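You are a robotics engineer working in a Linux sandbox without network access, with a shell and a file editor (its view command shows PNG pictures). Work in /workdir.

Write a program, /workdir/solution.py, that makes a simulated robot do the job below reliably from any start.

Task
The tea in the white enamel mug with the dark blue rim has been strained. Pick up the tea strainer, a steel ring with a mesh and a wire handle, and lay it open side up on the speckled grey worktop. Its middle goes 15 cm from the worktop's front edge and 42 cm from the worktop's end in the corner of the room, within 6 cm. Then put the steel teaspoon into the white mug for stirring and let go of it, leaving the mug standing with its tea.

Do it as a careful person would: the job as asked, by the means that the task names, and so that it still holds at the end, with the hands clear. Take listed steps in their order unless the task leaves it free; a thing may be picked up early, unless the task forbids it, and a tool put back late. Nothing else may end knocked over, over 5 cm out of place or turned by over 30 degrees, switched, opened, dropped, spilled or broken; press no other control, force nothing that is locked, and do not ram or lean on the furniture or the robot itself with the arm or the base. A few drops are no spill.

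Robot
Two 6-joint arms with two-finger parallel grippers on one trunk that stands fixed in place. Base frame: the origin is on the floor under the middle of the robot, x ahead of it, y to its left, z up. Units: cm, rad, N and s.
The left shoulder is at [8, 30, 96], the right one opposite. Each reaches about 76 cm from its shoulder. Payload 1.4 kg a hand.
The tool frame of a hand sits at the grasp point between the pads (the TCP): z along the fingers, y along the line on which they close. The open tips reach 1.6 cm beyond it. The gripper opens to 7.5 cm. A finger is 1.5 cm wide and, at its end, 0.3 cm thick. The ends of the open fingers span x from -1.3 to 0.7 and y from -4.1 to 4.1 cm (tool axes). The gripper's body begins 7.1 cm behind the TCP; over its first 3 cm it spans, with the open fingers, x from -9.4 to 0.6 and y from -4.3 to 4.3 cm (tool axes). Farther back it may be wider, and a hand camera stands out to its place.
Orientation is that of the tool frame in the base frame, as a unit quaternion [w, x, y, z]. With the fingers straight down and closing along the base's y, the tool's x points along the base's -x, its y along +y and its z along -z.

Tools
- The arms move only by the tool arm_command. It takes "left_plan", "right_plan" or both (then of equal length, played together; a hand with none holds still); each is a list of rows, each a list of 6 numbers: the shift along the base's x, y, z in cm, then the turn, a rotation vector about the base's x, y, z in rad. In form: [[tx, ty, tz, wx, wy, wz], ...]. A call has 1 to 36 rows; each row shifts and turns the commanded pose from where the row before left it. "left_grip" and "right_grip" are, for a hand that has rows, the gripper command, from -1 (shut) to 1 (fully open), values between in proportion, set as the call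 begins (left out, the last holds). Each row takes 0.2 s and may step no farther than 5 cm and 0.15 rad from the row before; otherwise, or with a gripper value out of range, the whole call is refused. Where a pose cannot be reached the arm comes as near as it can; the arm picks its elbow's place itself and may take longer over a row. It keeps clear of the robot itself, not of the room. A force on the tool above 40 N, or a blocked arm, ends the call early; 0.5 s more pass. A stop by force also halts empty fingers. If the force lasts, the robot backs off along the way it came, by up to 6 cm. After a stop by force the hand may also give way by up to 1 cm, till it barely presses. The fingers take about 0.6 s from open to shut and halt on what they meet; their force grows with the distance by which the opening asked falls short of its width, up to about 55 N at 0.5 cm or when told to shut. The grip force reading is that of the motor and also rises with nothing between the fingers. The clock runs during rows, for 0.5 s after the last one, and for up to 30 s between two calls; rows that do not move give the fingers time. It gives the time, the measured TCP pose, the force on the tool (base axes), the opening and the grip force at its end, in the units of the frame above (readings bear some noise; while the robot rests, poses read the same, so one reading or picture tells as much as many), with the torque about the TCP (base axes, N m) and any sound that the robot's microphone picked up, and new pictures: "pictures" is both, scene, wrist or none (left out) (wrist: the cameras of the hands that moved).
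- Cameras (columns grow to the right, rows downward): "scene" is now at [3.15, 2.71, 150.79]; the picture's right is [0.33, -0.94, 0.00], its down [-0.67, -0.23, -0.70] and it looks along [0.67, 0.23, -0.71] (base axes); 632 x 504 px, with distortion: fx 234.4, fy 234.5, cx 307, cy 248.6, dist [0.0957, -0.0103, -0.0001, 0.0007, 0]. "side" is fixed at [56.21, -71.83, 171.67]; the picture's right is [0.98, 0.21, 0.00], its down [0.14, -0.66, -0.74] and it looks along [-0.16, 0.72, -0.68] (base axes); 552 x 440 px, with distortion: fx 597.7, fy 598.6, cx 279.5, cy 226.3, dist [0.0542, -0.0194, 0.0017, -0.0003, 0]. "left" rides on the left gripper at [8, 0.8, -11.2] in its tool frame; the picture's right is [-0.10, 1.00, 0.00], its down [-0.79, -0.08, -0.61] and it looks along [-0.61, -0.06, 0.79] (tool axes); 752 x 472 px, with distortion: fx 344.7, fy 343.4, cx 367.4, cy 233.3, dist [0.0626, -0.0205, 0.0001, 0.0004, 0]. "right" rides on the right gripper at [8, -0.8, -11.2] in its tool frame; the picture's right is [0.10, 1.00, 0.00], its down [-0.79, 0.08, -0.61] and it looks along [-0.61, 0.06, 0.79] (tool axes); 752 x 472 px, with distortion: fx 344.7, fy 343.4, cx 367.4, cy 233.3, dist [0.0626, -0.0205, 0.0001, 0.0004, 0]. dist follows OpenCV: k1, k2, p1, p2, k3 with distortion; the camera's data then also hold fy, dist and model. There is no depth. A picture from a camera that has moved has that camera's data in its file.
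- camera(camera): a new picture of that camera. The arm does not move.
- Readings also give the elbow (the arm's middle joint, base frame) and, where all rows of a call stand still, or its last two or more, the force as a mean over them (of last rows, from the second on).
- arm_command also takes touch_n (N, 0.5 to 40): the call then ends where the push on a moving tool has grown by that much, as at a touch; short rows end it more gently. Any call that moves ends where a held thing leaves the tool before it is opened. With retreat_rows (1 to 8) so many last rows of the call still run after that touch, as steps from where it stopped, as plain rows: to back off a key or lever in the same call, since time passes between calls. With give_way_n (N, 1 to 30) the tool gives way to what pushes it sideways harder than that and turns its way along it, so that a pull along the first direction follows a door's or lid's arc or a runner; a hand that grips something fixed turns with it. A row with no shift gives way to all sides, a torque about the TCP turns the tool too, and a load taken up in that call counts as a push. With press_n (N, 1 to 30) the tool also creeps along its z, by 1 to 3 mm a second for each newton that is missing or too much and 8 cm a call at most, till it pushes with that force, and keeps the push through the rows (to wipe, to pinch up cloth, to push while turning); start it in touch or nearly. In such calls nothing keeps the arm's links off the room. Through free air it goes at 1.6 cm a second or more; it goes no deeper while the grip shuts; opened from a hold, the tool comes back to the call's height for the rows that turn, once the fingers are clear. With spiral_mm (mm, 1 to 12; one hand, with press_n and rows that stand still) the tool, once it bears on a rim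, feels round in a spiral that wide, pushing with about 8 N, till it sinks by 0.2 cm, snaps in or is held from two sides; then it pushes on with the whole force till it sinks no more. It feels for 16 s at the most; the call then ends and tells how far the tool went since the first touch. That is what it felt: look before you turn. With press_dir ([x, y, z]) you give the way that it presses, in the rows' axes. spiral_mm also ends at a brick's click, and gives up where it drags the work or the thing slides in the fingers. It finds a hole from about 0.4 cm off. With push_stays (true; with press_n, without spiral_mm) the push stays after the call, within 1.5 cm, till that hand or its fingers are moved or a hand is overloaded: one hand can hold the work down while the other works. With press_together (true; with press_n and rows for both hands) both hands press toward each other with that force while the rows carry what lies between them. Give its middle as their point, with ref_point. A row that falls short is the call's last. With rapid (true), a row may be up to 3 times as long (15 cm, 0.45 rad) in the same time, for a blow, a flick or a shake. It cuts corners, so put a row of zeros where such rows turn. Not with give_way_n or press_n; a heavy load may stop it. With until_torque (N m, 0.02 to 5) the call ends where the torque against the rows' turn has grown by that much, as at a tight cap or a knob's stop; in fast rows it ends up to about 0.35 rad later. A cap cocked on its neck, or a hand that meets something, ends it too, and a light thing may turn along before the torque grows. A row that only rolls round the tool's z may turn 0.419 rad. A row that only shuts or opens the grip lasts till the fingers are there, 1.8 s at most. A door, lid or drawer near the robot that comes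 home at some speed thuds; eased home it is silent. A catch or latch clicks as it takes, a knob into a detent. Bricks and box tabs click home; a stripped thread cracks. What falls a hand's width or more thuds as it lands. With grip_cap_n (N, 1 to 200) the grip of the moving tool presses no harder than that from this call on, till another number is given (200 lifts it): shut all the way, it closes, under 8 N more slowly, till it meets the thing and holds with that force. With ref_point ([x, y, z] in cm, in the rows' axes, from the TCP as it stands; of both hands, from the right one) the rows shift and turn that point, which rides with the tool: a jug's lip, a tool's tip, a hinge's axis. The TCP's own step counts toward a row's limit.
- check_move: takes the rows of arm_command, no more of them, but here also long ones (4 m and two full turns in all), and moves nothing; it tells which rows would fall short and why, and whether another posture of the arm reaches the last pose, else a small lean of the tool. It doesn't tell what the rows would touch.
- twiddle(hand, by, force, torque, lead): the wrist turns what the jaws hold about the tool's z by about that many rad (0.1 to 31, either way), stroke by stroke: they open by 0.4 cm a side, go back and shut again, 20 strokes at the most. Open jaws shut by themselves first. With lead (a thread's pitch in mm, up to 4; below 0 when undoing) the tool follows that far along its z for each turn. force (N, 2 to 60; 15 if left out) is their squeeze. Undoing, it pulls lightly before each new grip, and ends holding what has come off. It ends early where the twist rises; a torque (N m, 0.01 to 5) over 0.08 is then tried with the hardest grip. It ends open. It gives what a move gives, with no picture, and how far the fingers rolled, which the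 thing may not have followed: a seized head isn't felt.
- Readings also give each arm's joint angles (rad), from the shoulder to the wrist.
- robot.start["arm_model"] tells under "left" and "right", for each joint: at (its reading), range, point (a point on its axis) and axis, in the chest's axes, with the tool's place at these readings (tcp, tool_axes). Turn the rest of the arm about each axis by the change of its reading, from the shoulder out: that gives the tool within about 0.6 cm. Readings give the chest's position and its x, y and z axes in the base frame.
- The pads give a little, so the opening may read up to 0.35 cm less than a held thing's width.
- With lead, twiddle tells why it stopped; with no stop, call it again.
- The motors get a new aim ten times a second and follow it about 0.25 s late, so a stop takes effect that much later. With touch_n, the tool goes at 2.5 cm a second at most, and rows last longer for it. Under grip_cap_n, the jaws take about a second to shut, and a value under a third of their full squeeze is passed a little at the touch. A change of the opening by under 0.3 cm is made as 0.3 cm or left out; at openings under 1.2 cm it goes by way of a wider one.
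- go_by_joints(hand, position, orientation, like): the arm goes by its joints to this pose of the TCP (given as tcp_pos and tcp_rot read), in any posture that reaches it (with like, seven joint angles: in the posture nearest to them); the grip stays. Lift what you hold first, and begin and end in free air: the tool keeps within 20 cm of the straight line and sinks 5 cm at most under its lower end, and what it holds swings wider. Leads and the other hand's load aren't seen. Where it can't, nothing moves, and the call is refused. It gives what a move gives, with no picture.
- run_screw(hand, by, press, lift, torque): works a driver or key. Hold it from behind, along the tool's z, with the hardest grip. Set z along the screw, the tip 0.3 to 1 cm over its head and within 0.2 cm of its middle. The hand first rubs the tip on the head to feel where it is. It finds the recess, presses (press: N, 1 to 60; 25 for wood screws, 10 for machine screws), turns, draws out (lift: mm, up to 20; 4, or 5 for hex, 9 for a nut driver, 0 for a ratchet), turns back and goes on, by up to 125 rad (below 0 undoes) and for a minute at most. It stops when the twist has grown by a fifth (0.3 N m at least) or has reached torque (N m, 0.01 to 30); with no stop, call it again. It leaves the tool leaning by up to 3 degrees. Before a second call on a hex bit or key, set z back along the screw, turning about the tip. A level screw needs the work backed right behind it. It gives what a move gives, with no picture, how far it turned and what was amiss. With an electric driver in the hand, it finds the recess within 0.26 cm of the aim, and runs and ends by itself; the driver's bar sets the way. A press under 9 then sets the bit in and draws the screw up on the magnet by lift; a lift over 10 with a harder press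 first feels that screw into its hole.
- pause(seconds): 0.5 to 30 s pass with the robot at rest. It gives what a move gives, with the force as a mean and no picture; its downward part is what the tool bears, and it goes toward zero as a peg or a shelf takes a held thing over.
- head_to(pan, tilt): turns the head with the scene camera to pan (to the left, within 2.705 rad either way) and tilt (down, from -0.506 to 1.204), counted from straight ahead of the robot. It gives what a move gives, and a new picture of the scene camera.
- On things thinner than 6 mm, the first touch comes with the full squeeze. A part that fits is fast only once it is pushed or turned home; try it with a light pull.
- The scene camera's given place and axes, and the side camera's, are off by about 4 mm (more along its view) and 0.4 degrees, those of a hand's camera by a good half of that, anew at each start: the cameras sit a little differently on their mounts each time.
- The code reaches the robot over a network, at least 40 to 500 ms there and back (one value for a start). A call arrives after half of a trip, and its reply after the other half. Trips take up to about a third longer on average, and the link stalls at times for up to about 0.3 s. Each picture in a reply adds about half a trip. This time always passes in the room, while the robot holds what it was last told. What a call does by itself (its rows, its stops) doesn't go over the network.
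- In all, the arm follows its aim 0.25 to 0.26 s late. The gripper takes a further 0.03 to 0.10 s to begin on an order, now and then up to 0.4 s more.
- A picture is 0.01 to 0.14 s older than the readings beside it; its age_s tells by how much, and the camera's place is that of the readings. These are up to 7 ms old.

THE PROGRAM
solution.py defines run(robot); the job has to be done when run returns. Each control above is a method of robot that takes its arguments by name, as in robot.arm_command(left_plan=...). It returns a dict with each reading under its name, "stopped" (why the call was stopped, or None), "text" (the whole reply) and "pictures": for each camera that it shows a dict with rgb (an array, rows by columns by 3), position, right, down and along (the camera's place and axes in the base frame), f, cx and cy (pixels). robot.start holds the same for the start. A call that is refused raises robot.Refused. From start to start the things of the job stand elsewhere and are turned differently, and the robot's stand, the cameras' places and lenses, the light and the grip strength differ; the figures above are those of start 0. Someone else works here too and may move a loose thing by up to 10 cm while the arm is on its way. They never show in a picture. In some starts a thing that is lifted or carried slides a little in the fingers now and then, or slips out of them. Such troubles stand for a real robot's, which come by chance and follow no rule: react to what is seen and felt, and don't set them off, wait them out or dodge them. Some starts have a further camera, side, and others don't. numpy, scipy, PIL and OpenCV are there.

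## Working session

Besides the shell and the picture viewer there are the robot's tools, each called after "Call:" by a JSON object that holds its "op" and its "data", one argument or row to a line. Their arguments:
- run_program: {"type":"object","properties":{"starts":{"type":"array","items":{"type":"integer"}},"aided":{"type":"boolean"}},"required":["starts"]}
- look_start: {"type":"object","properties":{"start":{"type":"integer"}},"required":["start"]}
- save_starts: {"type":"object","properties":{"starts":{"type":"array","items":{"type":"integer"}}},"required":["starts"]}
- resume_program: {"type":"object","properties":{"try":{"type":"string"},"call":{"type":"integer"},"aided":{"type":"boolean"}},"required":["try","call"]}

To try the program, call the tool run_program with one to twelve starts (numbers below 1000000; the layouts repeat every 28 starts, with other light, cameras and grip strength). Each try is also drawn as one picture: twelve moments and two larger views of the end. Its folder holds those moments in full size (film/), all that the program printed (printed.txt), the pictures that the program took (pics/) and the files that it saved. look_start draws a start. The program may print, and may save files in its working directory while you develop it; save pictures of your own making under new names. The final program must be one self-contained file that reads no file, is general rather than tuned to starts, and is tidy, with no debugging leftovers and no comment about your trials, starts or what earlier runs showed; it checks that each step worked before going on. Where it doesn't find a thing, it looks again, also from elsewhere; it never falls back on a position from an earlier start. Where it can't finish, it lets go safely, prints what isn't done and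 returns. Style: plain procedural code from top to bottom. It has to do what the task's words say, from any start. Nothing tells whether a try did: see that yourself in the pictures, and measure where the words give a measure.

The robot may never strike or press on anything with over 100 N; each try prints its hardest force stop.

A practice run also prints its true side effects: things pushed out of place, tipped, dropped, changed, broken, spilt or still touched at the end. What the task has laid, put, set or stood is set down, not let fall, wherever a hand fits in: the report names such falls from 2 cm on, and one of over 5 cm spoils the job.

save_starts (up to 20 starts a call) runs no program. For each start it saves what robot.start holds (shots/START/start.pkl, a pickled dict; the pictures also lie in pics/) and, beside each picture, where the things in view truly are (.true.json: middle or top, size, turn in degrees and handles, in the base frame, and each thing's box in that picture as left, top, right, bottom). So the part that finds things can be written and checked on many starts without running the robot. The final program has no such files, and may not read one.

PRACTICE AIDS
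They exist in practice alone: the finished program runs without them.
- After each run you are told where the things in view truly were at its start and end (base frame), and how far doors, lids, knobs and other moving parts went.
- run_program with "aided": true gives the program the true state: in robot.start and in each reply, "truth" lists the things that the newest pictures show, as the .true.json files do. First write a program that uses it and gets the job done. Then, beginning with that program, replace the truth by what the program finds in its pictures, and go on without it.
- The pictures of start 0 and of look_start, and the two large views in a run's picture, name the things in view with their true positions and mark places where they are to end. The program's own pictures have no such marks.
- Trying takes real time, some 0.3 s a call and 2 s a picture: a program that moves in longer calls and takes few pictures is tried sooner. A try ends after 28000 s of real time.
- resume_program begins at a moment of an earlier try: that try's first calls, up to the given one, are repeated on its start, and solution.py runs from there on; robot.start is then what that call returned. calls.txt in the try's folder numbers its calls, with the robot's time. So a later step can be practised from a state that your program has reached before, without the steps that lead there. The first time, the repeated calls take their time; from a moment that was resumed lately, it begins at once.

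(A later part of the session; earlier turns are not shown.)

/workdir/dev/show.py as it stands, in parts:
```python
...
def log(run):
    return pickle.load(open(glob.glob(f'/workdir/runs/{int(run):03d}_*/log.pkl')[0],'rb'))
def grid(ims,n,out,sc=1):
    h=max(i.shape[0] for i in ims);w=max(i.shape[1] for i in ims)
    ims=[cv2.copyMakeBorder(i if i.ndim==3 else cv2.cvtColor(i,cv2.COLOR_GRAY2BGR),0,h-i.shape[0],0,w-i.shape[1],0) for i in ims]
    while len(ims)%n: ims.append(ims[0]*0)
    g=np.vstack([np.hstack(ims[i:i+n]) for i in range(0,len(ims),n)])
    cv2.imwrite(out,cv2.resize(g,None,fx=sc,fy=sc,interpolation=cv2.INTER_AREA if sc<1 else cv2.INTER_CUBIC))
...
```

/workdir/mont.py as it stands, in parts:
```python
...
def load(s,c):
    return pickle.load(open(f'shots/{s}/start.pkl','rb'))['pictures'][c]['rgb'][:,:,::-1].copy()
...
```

```bash
cd /workdir; cat src/30_plan.py; cat dev/aid.py; cat dev/flow_aid.py; cat dev/spy.py
```

```text
# ---------------------------------------------------------------- choosing grips and places

STRAINER_OPENING, SPOON_OPENING, RELEASE_OPENING = 5.0, 3.4, 2.6


def backed_off(tools, back, up):
    return shift(0, 0, up) @ tools @ shift(0, 0, -back)


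def gripping_cost(job, hand, tools, opening, cost):
    """Like awkwardness, for the whole way of the fingers from opening to shut."""
    worst = np.zeros(len(tools))
    for part in (1.0, 0.5, 0.0):
        worst = np.maximum(worst, awkwardness(job, hand, tools, part * opening, np.where(np.isfinite(worst), cost, np.inf)))
    return worst


def strainer_hold(along, tilt):
    return shift(along, 0, 0) @ pointing_down(tilt) @ shift(0, 0, -0.3)


def strainer_places(job):
    """Poses in which the strainer may be let go, bowl on the worktop, and what speaks against each."""
    steps = np.arange(-4, 4.1, 1.0)
    dx, dy, yaw = combinations(steps, steps, np.arange(-180, 180, 15))
    goal = strainer_goal(job)
    flat = shift(goal[0] + dx, goal[1] + dy, WORKTOP + BOWL_DEPTH) @ turn("z", yaw) @ shift(-STRAINER_MIDDLE, 0, 0)
    balls = at(flat, STRAINER_BALLS[:, :3])
    gap = (gap_to_things(job, balls) - STRAINER_BALLS[:, 3]).min(1)
    ring_off = np.linalg.norm(flat[:, :2, 3] - goal, axis=1)
    cost = (np.hypot(dx, dy) / 3) ** 2 + 0.4 * np.maximum(0, ring_off - 3.5) + 3 * np.maximum(0, 1 - gap / 3.5) ** 2
    cost[(gap < 0.8) | (np.hypot(dx, dy) > TOLERANCE - 1.5) | (balls[..., 0].min(1) < job["front"] + 1)] = np.inf
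    best = np.argsort(cost)[:500]
    return flat[best], cost[best]


def plan_laying(job, hand, hold, places):
    """The best tool pose for letting go of the strainer, and its cost."""
    flat, place_cost = places
    index, slope, roll = combinations(np.arange(len(flat)), [9, 4, 0], [-25, -12, 0, 12, 25])
    index = index.astype(int)
    tools = flat[index] @ turn("y", -slope) @ turn("x", roll) @ hold
    cost = place_cost[index] + (9 - slope) / 9 + (roll / 20) ** 2
    cost = awkwardness(job, hand, tools, STRAINER_OPENING, cost)
    cost = awkwardness(job, hand, backed_off(tools, 1, 4), STRAINER_OPENING, cost)
    return tools[np.argmin(cost)], cost.min()


def plan_strainer(job, strainer):
    """The hand, its pose on the strainer's handle before it shuts and its hold afterwards, or None."""
    along, tilt, skew, roll = combinations([-11.8, -11.0, -9.0, -7.0], np.arange(-20, 46, 5), [-20, -10, 0, 10, 20],
                                           np.arange(-28, 29, 7))
    grips = shift(along, 0, 0) @ turn("x", roll) @ turn("z", skew) @ strainer_hold(0, tilt)
    tools = strainer @ grips
    base_cost = (skew / 12) ** 2 + (roll / 14) ** 2 + ((tilt - 20) / 40) ** 2
    base_cost[at(tools, FINGERTIP)[:, 2] < WORKTOP + FINGERTIP_RADIUS] = np.inf
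    places = strainer_places(job)
    best_cost, best = np.inf, None
    for hand in HANDS:
        cost = gripping_cost(job, hand, tools, STRAINER_OPENING, base_cost)
        cost = awkwardness(job, hand, backed_off(tools, 2.5, 2.5), STRAINER_OPENING, cost)
        for lean in np.unique(tilt):
            i = np.argmin(np.where(tilt == lean, cost, np.inf))
            if tilt[i] == lean and cost[i] < best_cost:
                hold = strainer_hold(along[i], lean)
                total = cost[i] + plan_laying(job, hand, hold, places)[1]
                if total < best_cost:
                    best_cost, best = total, (hand, grips[i], hold)
                    NOTE = (hand, along[i], lean, skew[i], roll[i], cost[i], total) #DEV
    if best: note('strainer plan', NOTE) #DEV
    return best


def spoon_grip(along, flip, tilt, skew=0.0, roll=0.0):
    """The tool in the lying spoon's frame, fingertips on the worktop at both sides of the handle."""
    return (shift(along, 0, FINGERTIP_RADIUS) @ turn("x", roll) @ turn("z", flip + skew) @ pointing_down(tilt)
            @ shift(*-FINGERTIP))


def plan_dipping(job, hand, hold):
    """Tool poses with the spoon's bowl over the mug and down in it, and their cost."""
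    azimuth, slope, spin = combinations(np.arange(0, 360, 15), [52, 58, 66, 76, 88], np.arange(0, 360, 15))
    attitude = turn("z", azimuth) @ turn("y", slope) @ turn("x", spin) @ shift(*-SPOON_TIP) @ hold
    ahead = at(turn("z", azimuth), [1, 0, 0]).T / np.tan(np.radians(slope))
    x, y = job["mug"][:2]
    inside = shift(x + 3.0 * ahead[0], y + 3.0 * ahead[1], WORKTOP + 1.0) @ attitude
    over = shift(x + 0.8 * ahead[0], y + 0.8 * ahead[1], WORKTOP + MUG_HEIGHT + 2.0) @ attitude
    cost = awkwardness(job, hand, over, 1.0, np.abs(slope - 58) / 15)
    cost = awkwardness(job, hand, inside, RELEASE_OPENING, cost)
    cost = awkwardness(job, hand, backed_off(inside, 4, 1), RELEASE_OPENING, cost)
    best = np.argmin(cost)
    return over[best], inside[best], cost[best]


def picking_cost(job, hand, tools, cost, opening=SPOON_OPENING):
    """Adds to cost what speaks against going down on the worktop at these tool poses."""
    cost = cost + 2 * np.maximum(0, job["front"] + 0.8 - at(tools, FINGERTIP)[:, 0])
    cost = gripping_cost(job, hand, tools, opening, cost)
    return awkwardness(job, hand, backed_off(tools, 2.5, 2.0), opening, cost)


def spoon_places(job, dipping):
    """Free places where the spoon would lie well for being taken to the mug, and their cost."""
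    x, y, yaw = combinations(job["front"] + np.arange(5, 26, 2.0), np.arange(-30, 31, 2.0), np.arange(-120, 121, 15))
    places = shift(x, y, WORKTOP) @ turn("z", yaw)
    balls = at(places, SPOON_BALLS[:, :3])
    gap = np.minimum(gap_to_things(job, balls), balls[..., 0] - job["front"]) - SPOON_BALLS[:, 3]
    places, gap = places[gap.min(1) > 1.5], gap.min(1)[gap.min(1) > 1.5]
    cost = np.full(len(places), np.inf)
    for (hand, flip, tilt), onward in dipping.items():
        if flip == 0 and np.isfinite(onward):
            cost = np.minimum(cost, picking_cost(job, hand, places @ spoon_grip(-3.3, flip, tilt), onward))
    cost += np.maximum(0, 1 - gap / 4)
    best = np.argsort(cost)[:400]
    return places[best], cost[best]


def plan_spoon(job, spoon, dipping):
    """How to take the spoon: hand, grip and hold, and a tool pose to put it down at if it must be turned first."""
    along, flip, tilt, skew, roll, width = combinations([-5.8, -4.4, -3.3, -2.5, -1.0, 1.0], [0, 180], SPOON_TILTS,
                                                        np.arange(-48, 49, 12), [-16, -8, 0, 8, 16], [SPOON_OPENING, 2.3])
    opening = width / np.cos(np.radians(skew)) + 1.5 * np.abs(np.tan(np.radians(skew)))
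    grips = spoon_grip(along, flip, tilt, skew, roll)
    base_cost = (skew / 24) ** 2 + (roll / np.interp(along, [-3.3, 0.5], [6, 12])) ** 2 + SPOON_OPENING - width
    base_cost += np.maximum(0, -3.3 - along)
    picking = {hand: picking_cost(job, hand, spoon @ grips, base_cost, opening) for hand in HANDS}
    best_cost, best = np.inf, None
    for hand in HANDS:
        cost = picking[hand] + [dipping[hand, f, t] for f, t in zip(flip, tilt)]
        cost += np.where(along < -2, np.maximum(0, along + 3.3), np.inf)
        i = np.argmin(cost)
        if cost[i] < best_cost:
            best_cost, best = cost[i], (hand, grips[i], opening[i], spoon_grip(along[i], flip[i], tilt[i]), None)
            NOTE = (hand, along[i], flip[i], tilt[i], skew[i], roll[i], picking[hand][i], cost[i]) #DEV
    detour = 3.0
    if best_cost <= detour + min(dipping.values()):
        note('spoon plan', NOTE) #DEV
        return best
    places, place_cost = spoon_places(job, dipping)
    index, lean = combinations(np.arange(len(places)), [-30, -15, 0, 15, 30])
    index = index.astype(int)
    for hand in HANDS:
        tried = set()
        for i in np.argsort(picking[hand]):
            if not detour + picking[hand][i] + place_cost.min(initial=np.inf) < best_cost:
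                break
            if (along[i], flip[i], tilt[i]) in tried:
                continue
            tried.add((along[i], flip[i], tilt[i]))
            hold = spoon_grip(along[i], flip[i], tilt[i])
            tools = places[index] @ turn("x", lean) @ hold
            cost = detour + picking[hand][i] + place_cost[index] + (lean / 25) ** 2
            cost = picking_cost(job, hand, tools, np.where(cost < best_cost, cost, np.inf))
            if cost.min() < best_cost:
                best_cost, best = cost.min(), (hand, grips[i], opening[i], hold, tools[np.argmin(cost)])
                k = np.argmin(cost); NOTE = (hand, along[i], flip[i], tilt[i], skew[i], roll[i], picking[hand][i], 'to', *places[index[k], :2, 3], heading(places[index[k]]), lean[k], place_cost[index[k]], cost[k]) #DEV
    if best: note('spoon plan', NOTE) #DEV
    return best


SPOON_TILTS = np.arange(-30, 51, 5.0)


def dipping_costs(job):
    """For each hand and way of holding the spoon, the cost of getting the spoon into the mug."""
    return {(hand, flip, tilt): plan_dipping(job, hand, spoon_grip(-3.3, flip, tilt))[2] + ((tilt - 30) / 50) ** 2 + flip / 360
            for hand in HANDS for flip in (0, 180) for tilt in SPOON_TILTS}


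def strainer_goal(job):
    return np.array([job["front"] + FROM_FRONT, job["end"] - FROM_END])


import sys
NOTES=sys.stdout
def note(*a):
    def f(x):
        if isinstance(x,(tuple,list,np.ndarray)): return '['+' '.join(f(y) for y in x)+']'
        return f'{x:.2f}'.rstrip('0').rstrip('.') if isinstance(x,(float,np.floating)) else str(x)
    print(*[f(x) for x in a],file=NOTES,flush=True)

def true_world(job,T,strainer=False):
    e=lambda t:np.array([np.cos(np.radians(t['yaw'])),np.sin(np.radians(t['yaw']))])
    m=T['enamel mug'];b=T['mug'];top=T['store unit worktop']['top']
    mug=np.array(m['centre'][:2])-1.6*e(m);bl=np.array(b['centre'][:2])-1.9*e(b)
    X,Y=np.indices(MAP_SHAPE)*MAP_STEP+MAP_CORNER[:,None,None]
    disc=lambda c,r: np.hypot(X-c[0],Y-c[1])-r
    mid=np.minimum.reduce([disc(bl,3.9),disc(bl+5*e(b),1.2),disc(bl+6.7*e(b),1)])
    hd=np.minimum(disc(mug+5.2*e(m),1),disc(mug+6.6*e(m),1))
    low=outside_corner(Y-(top[1]-14),top[0]-23.5-X)
    job.update(front=top[0]-30,end=top[1]+70,mug=np.r_[mug,WORKTOP],clutter=[(9.5,mid),(7.3,hd),(1.,low),(22,top[0]+6-X)])
    if strainer:
        s=T['tea strainer'];c=np.array(s['centre'][:2])
        job['clutter'].append((4.5,np.minimum.reduce([disc(c+4.7*e(s),3.5)]+[disc(c-k*e(s),1) for k in range(9)])))
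def true_spoon(T):
    t=T['teaspoon'];return shift(t['centre'][0],t['centre'][1],WORKTOP)@turn('z',t['yaw'])
def true_strainer(T):
    t=T['tea strainer'];return shift(*t['centre'])@turn('z',t['yaw'])@turn('y',-t['tilt'])@shift(4.4,0,0.85)@turn('y',-13.)


def look(job,camera,tag=''):
    job['robot'].tag=tag
    return job['robot'].camera(camera=camera)['pictures'][camera]
def state(job,hand,name,tag):
    t=job['robot'].T[name];r=job['reply'];inv=np.linalg.inv(tool_pose(job,hand))
    note(' ',len(job['robot'].log)-1,tag,'open',r[hand+'_opening'],r[hand+'_grip_force'],'Fz',r[hand+'_force'][2],'miss',(tool_pose(job,hand)-job[hand]['aim'])[:3,3].round(1),'thing',t['centre'],t['yaw'],t['tilt'],'in tool',at(inv,t['centre']).round(1))
def run(robot):
    job={'robot':robot,'reply':robot.start}
    for h in HANDS:
        job[h]=read_arm(robot.start['arm_model'][h],np.array(robot.start['chest position']));job[h]['aim']=tool_pose(job,h)
    T=robot.T;true_world(job,T)
    robot.tag='first';robot.head_to(pan=0.15,tilt=0.85)
    for h in HANDS: park(job,h)
    look(job,'scene','survey')
    for attempt in range(3):
        true_world(job,T);S=true_strainer(T)
        hand,grip,hold=plan_strainer(job,S)
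        high=backed_off(S@grip,7,2);travel(job,hand,high);look(job,hand,'s_high');travel(job,hand,backed_off(S@grip,2.5,2.5));look(job,hand,'s_hover')
        if np.abs(true_strainer(T)-S).max()>.7: note('strainer moved',T['tea strainer']['centre'],T['enamel mug']['centre']);robot.pause(seconds=2);look(job,'scene','moved');continue
        set_opening(job,hand,STRAINER_OPENING)
        go_straight(job,hand,S@grip,1.);settle(job,hand,S@grip);look(job,hand,'s_at');state(job,hand,'tea strainer','at')
        if np.abs(true_strainer(T)-S).max()>.7: note('strainer moved late',T['tea strainer']['centre'],T['enamel mug']['centre']);go_straight(job,hand,backed_off(S@grip,2.5,2.5));robot.pause(seconds=2);look(job,'scene','moved');continue
        break
    set_opening(job,hand,0);state(job,hand,'tea strainer','shut');note('   expect',at(np.linalg.inv(hold),[-4.48,0,0.16]).round(1))
    load=held_balls(hold,STRAINER_BALLS)
    go_straight(job,hand,backed_off(S@grip,1,3.),1.);state(job,hand,'tea strainer','lifted')
    place=plan_laying(job,hand,hold,strainer_places(job))[0]
    travel(job,hand,backed_off(place,1,4),load);look(job,hand,'s_held');look(job,'scene','s_held');state(job,hand,'tea strainer','over')
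    go_straight(job,hand,place,.8);state(job,hand,'tea strainer','down')
    set_opening(job,hand,STRAINER_OPENING);state(job,hand,'tea strainer','open')
    go_straight(job,hand,backed_off(place,1,4));look(job,hand,'s_laid');park(job,hand);set_opening(job,hand,7.5)
    look(job,'scene','laid');note('off goal',np.array(T['tea strainer']['centre'][:2])-strainer_goal(job))
    true_world(job,T,True);dipping=dipping_costs(job)
    for attempt in range(5):
        true_world(job,T,True);S=true_spoon(T)
        hand,grip,opening,hold,put=plan_spoon(job,S,dipping)
        travel(job,hand,backed_off(S@grip,7,3));set_opening(job,hand,7.5);look(job,hand,'p_high')
        travel(job,hand,backed_off(S@grip,2.5,2));look(job,hand,'p_hover')
        if np.abs(true_spoon(T)-S).max()>.7: note('spoon moved',T['teaspoon']['centre']);robot.pause(seconds=2);look(job,'scene','moved');continue
        set_opening(job,hand,opening)
        go_straight(job,hand,backed_off(S@grip,0,1),1.);settle(job,hand,backed_off(S@grip,0,1));look(job,hand,'p_at')
        if np.abs(true_spoon(T)-S).max()>.7: note('spoon moved late',T['teaspoon']['centre']);go_straight(job,hand,backed_off(S@grip,2.5,2));robot.pause(seconds=2);look(job,'scene','moved');continue
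        go_straight(job,hand,shift(0,0,-1.8)@job[hand]['aim'],.5);state(job,hand,'teaspoon','down');note('   tip z',at(tool_pose(job,hand),FINGERTIP)[2]-WORKTOP-FINGERTIP_RADIUS)
        set_opening(job,hand,0);state(job,hand,'teaspoon','shut');note('   expect',at(np.linalg.inv(hold),[0,0,0.7]).round(1))
        go_straight(job,hand,backed_off(S@grip,0.5,2.5),1.);state(job,hand,'teaspoon','lifted')
        if opening_of(job,hand)<.1: set_opening(job,hand,opening);look(job,'scene','miss');continue
        load=held_balls(hold,SPOON_BALLS)
        if put is not None:
            travel(job,hand,backed_off(put,2.5,2),load);go_straight(job,hand,backed_off(put,0,.2),.8);state(job,hand,'teaspoon','put')
            set_opening(job,hand,SPOON_OPENING);go_straight(job,hand,backed_off(put,2.5,2));look(job,hand,'p_put');state(job,hand,'teaspoon','let go');continue
        over,inside,c=plan_dipping(job,hand,hold)
        travel(job,hand,over,load);look(job,hand,'p_over');look(job,'scene','p_over');state(job,hand,'teaspoon','over')
        if opening_of(job,hand)<.1: set_opening(job,hand,opening);continue
        go_straight(job,hand,inside,1.);look(job,hand,'p_in');state(job,hand,'teaspoon','in')
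        set_opening(job,hand,RELEASE_OPENING);state(job,hand,'teaspoon','open')
        go_straight(job,hand,backed_off(inside,4,1),1.);set_opening(job,hand,7.5);look(job,hand,'p_done');park(job,hand);look(job,'scene','done');state(job,hand,'teaspoon','end')
        break


import pickle, time, traceback
KEEP=('tea strainer','teaspoon','enamel mug','mug','store unit worktop')
class Spy:
    def __init__(s,r): s.r=r; s.start=r.start; s.Refused=r.Refused; s.log=[]; s.T={}; s.tag=''; s.last=r.start; s.add('start',{},r.start)
    def add(s,name,kw,rep):
        rep=dict(rep)
        rep['truth']=[t for t in rep.get('truth',[]) if t['name'] in KEEP]
        for t in rep['truth']: s.T[t['name']]=t
        if 'time' in rep: s.last=rep
        s.log.append((s.tag or name,{**s.last,**rep},kw)); s.tag=''
    def __getattr__(s,name):
        def f(**kw):
            rep=getattr(s.r,name)(**kw); s.add(name,kw,rep)
            if rep.get('stopped') or 'out of reach' in rep['text'] or 'sound' in rep['text']:
                note('  !! call',len(s.log)-1,rep.get('stopped'),[l[:150] for l in rep['text'].split('\n') if 'reach' in l or 'sound' in l])
            return rep
        return f
_run=run
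def run(robot):
    global NOTES
    NOTES=open('notes.txt','w')
    spy=Spy(robot)
    try: _run(spy)
    except Exception: print(traceback.format_exc())
    pickle.dump(spy.log,open('log.pkl','wb'))
```

```bash
cd /workdir; cat dev/pics.py dev/show.py; python3 dev/pics.py 3 0.8 006:5:s_high,s_hover,s_at,s_held,s_laid,p_high,p_hover,p_at,p_over,p_in,p_done
```

```text
import sys,glob,pickle; sys.path.insert(0,'/workdir/dev')
from show import grid,proj
import cv2,numpy as np
# usage: pics.py cols scale run:start:tag,tag ...
ims=[]
for a in sys.argv[3:]:
    run,st,tags=a.split(':');tags=tags.split(',')
    L=pickle.load(open(f'/workdir/runs/{int(run):03d}_start{st}/log.pkl','rb'))
    for i,(t,r,c) in enumerate(L):
        for cam,p in r['pictures'].items():
            if t in tags or str(i) in tags or t+'/'+cam in tags:
                im=p['rgb'][:,:,::-1].copy()
                if cam in('left','right'): im=im[::-1,::-1].copy()
                else:
                    u=proj(p,[52,3,95.])[0];im=cv2.resize(cv2.getRectSubPix(im,(251,157),tuple(map(float,u))),None,fx=3,fy=3,interpolation=cv2.INTER_CUBIC)
                cv2.putText(im,f'{st}: {i} {t}',(5,25),0,.9,(0,0,255),2);ims.append(im)
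grid(ims,int(sys.argv[1]),'/workdir/v/a.png',float(sys.argv[2]))
import sys,pickle,cv2,numpy as np,glob
def log(run):
    return pickle.load(open(glob.glob(f'/workdir/runs/{int(run):03d}_*/log.pkl')[0],'rb'))
def grid(ims,n,out,sc=1):
    h=max(i.shape[0] for i in ims);w=max(i.shape[1] for i in ims)
    ims=[cv2.copyMakeBorder(i if i.ndim==3 else cv2.cvtColor(i,cv2.COLOR_GRAY2BGR),0,h-i.shape[0],0,w-i.shape[1],0) for i in ims]
    while len(ims)%n: ims.append(ims[0]*0)
    g=np.vstack([np.hstack(ims[i:i+n]) for i in range(0,len(ims),n)])
    cv2.imwrite(out,cv2.resize(g,None,fx=sc,fy=sc,interpolation=cv2.INTER_AREA if sc<1 else cv2.INTER_CUBIC))
def proj(c,P):
    R=np.array([c['right'],c['down'],c['along']]);X=(np.atleast_2d(P)-c['position'])@R.T
    K=np.array([[c['f'],0,c['cx']],[0,c['fy'],c['cy']],[0,0,1]])
    return cv2.projectPoints(X,np.zeros(3),np.zeros(3),K,np.array(c['dist']))[0][:,0]
if __name__=='__main__':
    L=log(sys.argv[1]);ims=[]
    for i,(t,r,c) in enumerate(L):
        for cam,p in r['pictures'].items():
            if cam in('left','right') and (t in sys.argv[2:] or str(i) in sys.argv[2:]):
                im=p['rgb'][:,:,::-1].copy()
                for th in r.get('truth',[]):
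                    if th['name'] in('tea strainer','teaspoon'):
                        for q in [th['centre']]+th['handles']: cv2.drawMarker(im,tuple(int(x) for x in np.clip(proj(p,q)[0],-999,999)),(0,0,255),0,12)
                im=im[::-1,::-1].copy();cv2.putText(im,f'{i} {t}',(5,20),0,.7,(0,0,255),2);ims.append(im)
    grid(ims,2,'/workdir/v/a.png')
def plane_view(c,o,u,v,ur,vr,res=40,dots=True):
    a,b=np.meshgrid(np.arange(ur[0],ur[1],1/res),np.arange(vr[1],vr[0],-1/res))
    P=np.array(o)+a[...,None]*np.array(u)+b[...,None]*np.array(v)
    uv=proj(c,P.reshape(-1,3)).reshape(*a.shape,2).astype(np.float32)
    im=cv2.remap(c['rgb'][:,:,::-1].copy(),uv[...,0],uv[...,1],cv2.INTER_CUBIC)
    if dots:
        for i in range(ur[0],ur[1]):
            for j in range(vr[0],vr[1]+1): cv2.circle(im,((i-ur[0])*res,(vr[1]-j)*res),3 if i%5==0 and j%5==0 else 1,(0,0,255),-1)
    return im
```

View /workdir/v/a.png

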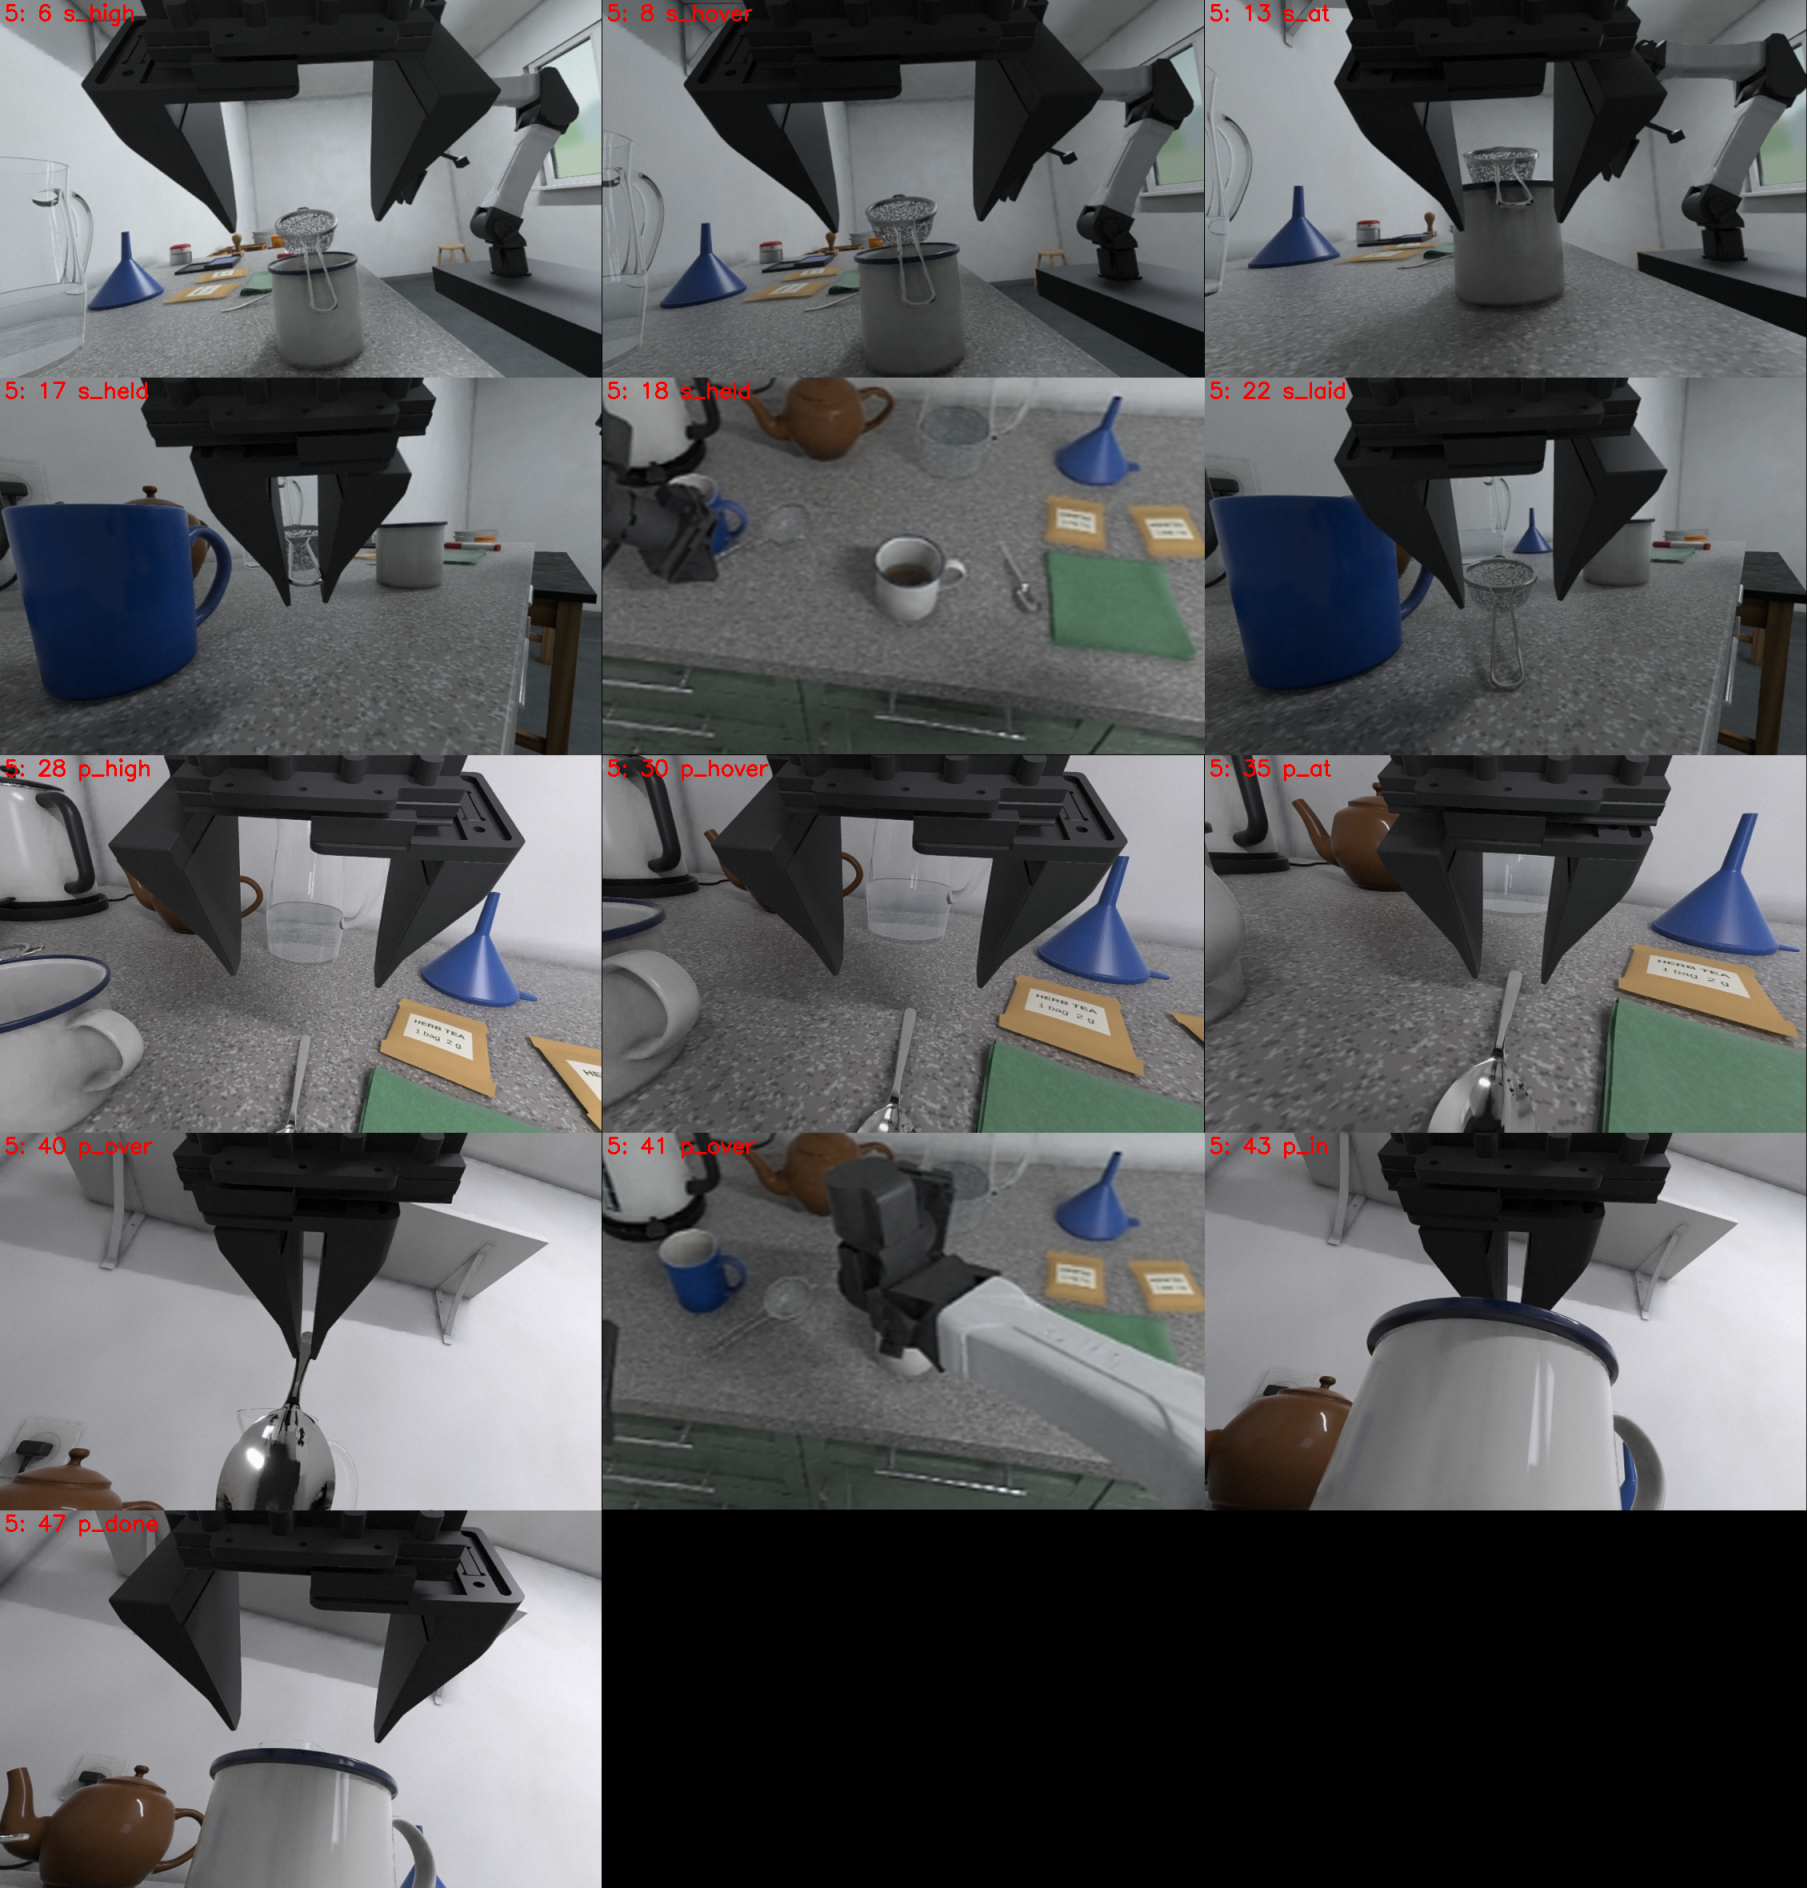

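```bash
cd /workdir; grep -h "plan" runs/006_start{3,13,5}/notes.txt runs/005_start1/notes.txt; python3 dev/pics.py 4 0.6 006:13:p_high,p_at,p_over,p_in,p_done,done,laid 005:1:p_high,p_at,p_over,p_in,p_done,done,laid 006:21:p_high,p_at,p_over,p_in,p_done,done,laid
```

```text
strainer plan [left -11.8 25 0 0 0.41 0.61]
spoon plan [right -3.3 0 30 0 0 0 1.25]
spoon plan [right -3.3 0 30 0 0 0 1.25]
strainer plan [left -11.8 25 0 0 0.41 1.97]
spoon plan [right -3.3 180 20 0 0 2.91 4.51]
strainer plan [left -11.8 35 0 0 0.66 2.58]
spoon plan [right -3.3 180 30 0 0 0.6 3.63]grep: runs/005_start1/notes.txt: No such file or directory
```

View /workdir/v/a.png

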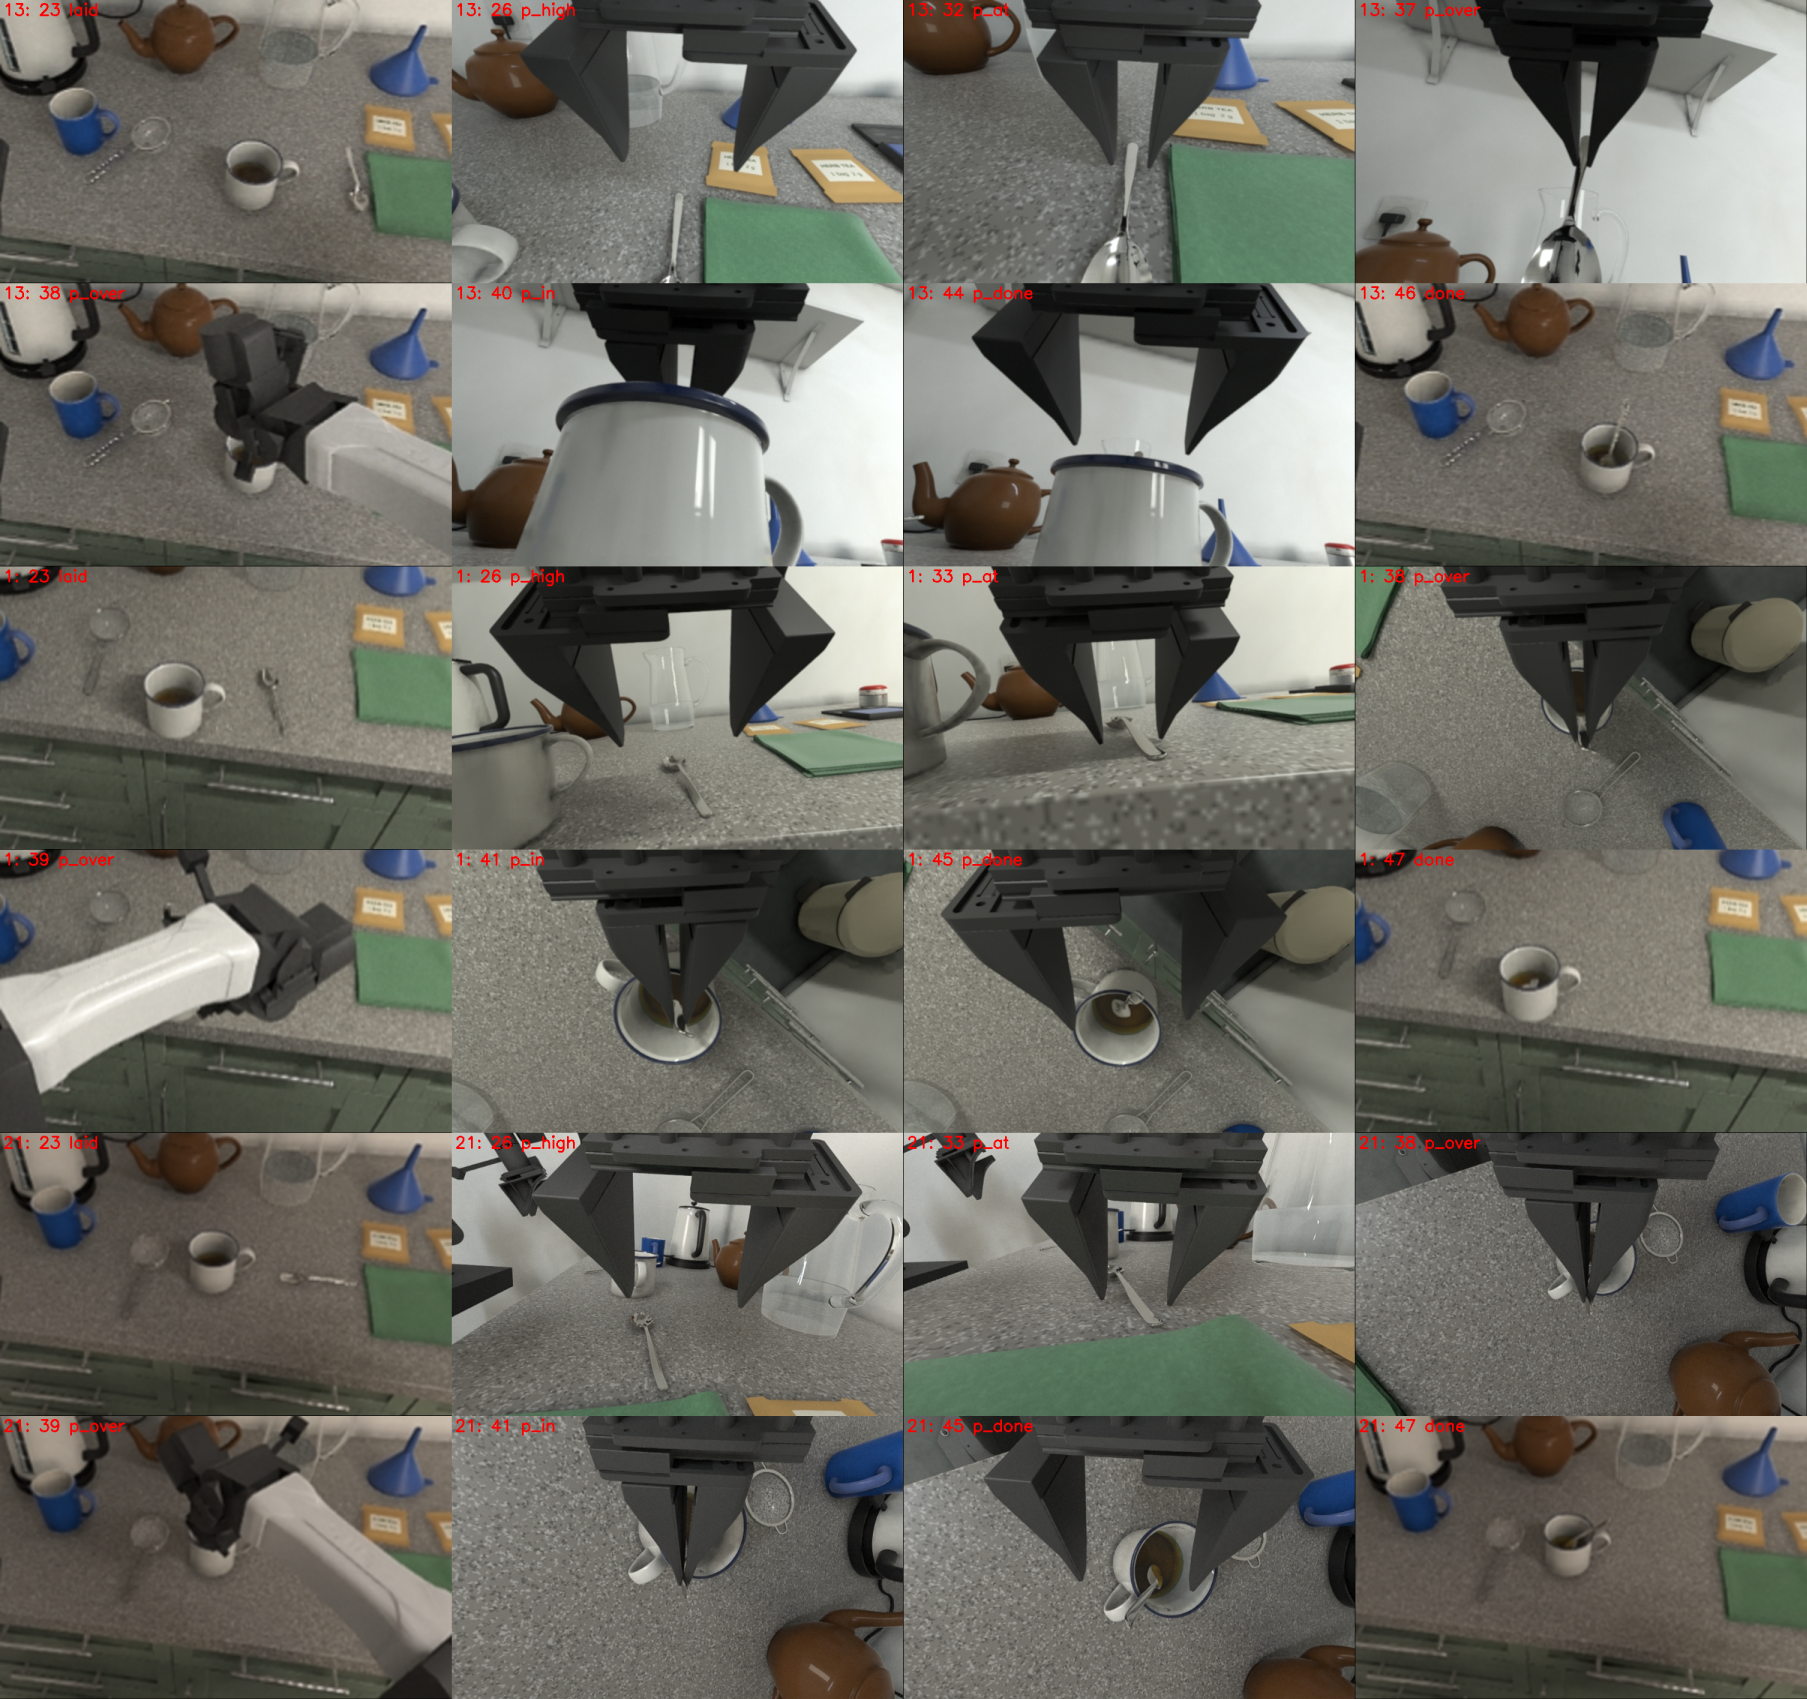

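```bash
cd /workdir; cat dev/kin.py | head -30; cat > dev/t4.py <<'E'
import sys; sys.path.insert(0,'dev')
from show import *
ims=[]
for s in (2,11,17,21):
    L=pickle.load(open(f'runs/006_start{s}/log.pkl','rb'))
    for t,r,c in L:
        if t=='survey': ims.append(r['pictures']['scene']['rgb'][:,:,::-1])
print(L[0][1]['truth'])
grid(ims,2,'v/a.png',1.4)
E
python3 dev/t4.py
```

```text
import numpy as np, pickle, json, glob
from scipy.spatial.transform import Rotation as Rot
def fk(m,q,chest=np.array([0,0,96.])):
    R=np.eye(3);p=np.zeros(3)
    for a,pt,at,qi in zip(m['axis'],m['point'],m['at'],q):
        Ri=Rot.from_rotvec(np.array(a)*(qi-at)).as_matrix()
        p=p+R@(np.array(pt)-Ri@pt);R=R@Ri
    return p+R@m['tcp']+chest, R@np.array(m['tool_axes']).T
def start(s): return pickle.load(open(f'/workdir/shots/{s}/start.pkl','rb'))
def truth(s):
    T={}
    for f in glob.glob(f'/workdir/shots/{s}/pics/*.true.json'):
        for t in json.load(open(f))['things']: T[t['name']]=t
    return T
def arm_geometry(m,chest):
    pts=np.array(m['point'],float); ax=np.array(m['axis'],float); at=np.array(m['at'])
    side=ax[1]/np.linalg.norm(ax[1]); out=np.cross(side,[0,0,1.])
    Rt=np.array(m['tool_axes']).T
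    wrist=pts[6]+ax[6]*((pts[5]-pts[6])@ax[6])
    flat=lambda p: complex((p-pts[0])@out,p[2])
    sh,el,w4,w5=flat(pts[1]),flat(pts[3]),flat(pts[4]),flat(wrist)
    g=dict(base=np.array([pts[0][0],pts[0][1],0])+chest,sh=sh,l1=abs(el-sh),l2=abs(w4-el),l3=abs(w5-w4),wrist=Rt.T@(wrist-m['tcp']),
       rng=np.array(m['range'])[[0,1,3,4,5,6]],sign=np.array([np.sign(ax[0][2]),-1,-1,-1,np.sign(ax[5]@np.cross(Rt[:,2],side)),np.sign(ax[6]@Rt[:,2])]),zero=np.zeros(6))
    g['zero']=at[[0,1,3,4,5,6]]-ik(g,np.array(m['tcp'])+chest,Rt)[0]
    return g
def ik(g,p,R):
    w=p+R@g['wrist']-g['base']
    yaw=np.arctan2(w[...,1],w[...,0])
    out=np.stack([np.cos(yaw),np.sin(yaw),0*yaw],-1); side=np.stack([-np.sin(yaw),np.cos(yaw),0*yaw],-1)
    z=R[...,2]
[{'name': 'tea strainer', 'centre': [54.0, 5.8, 100.7], 'size': [18.4, 6.5, 4.7], 'yaw': -90.0, 'tilt': 8, 'foot_top_z': [97.1, 104.4], 'handles': [[54.0, 9.6, 99.2]]}, {'name': 'store unit worktop', 'top': [68.4, -8.0, 91.0], 'size': [139.2, 59.6], 'yaw': -90.0}, {'name': 'teaspoon', 'centre': [55.8, -13.9, 91.7], 'size': [14.0, 2.9, 1.4], 'yaw': 97.0, 'tilt': 0, 'foot_top_z': [91.0, 92.4], 'handles': [[56.1, -15.8, 91.7]]}, {'name': 'enamel mug', 'centre': [54.3, 4.0, 95.0], 'size': [11.8, 8.6, 8.0], 'yaw': -80.0, 'tilt': 0, 'foot_top_z': [91.0, 99.0], 'handles': [[55.2, -1.5, 96.1]]}, {'name': 'mug', 'centre': [60.2, 34.5, 95.7], 'size': [11.6, 7.8, 9.5], 'yaw': -89.0, 'tilt': 0, 'foot_top_z': [91.0, 100.5], 'handles': [[60.2, 29.2, 96.5]]}]
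```

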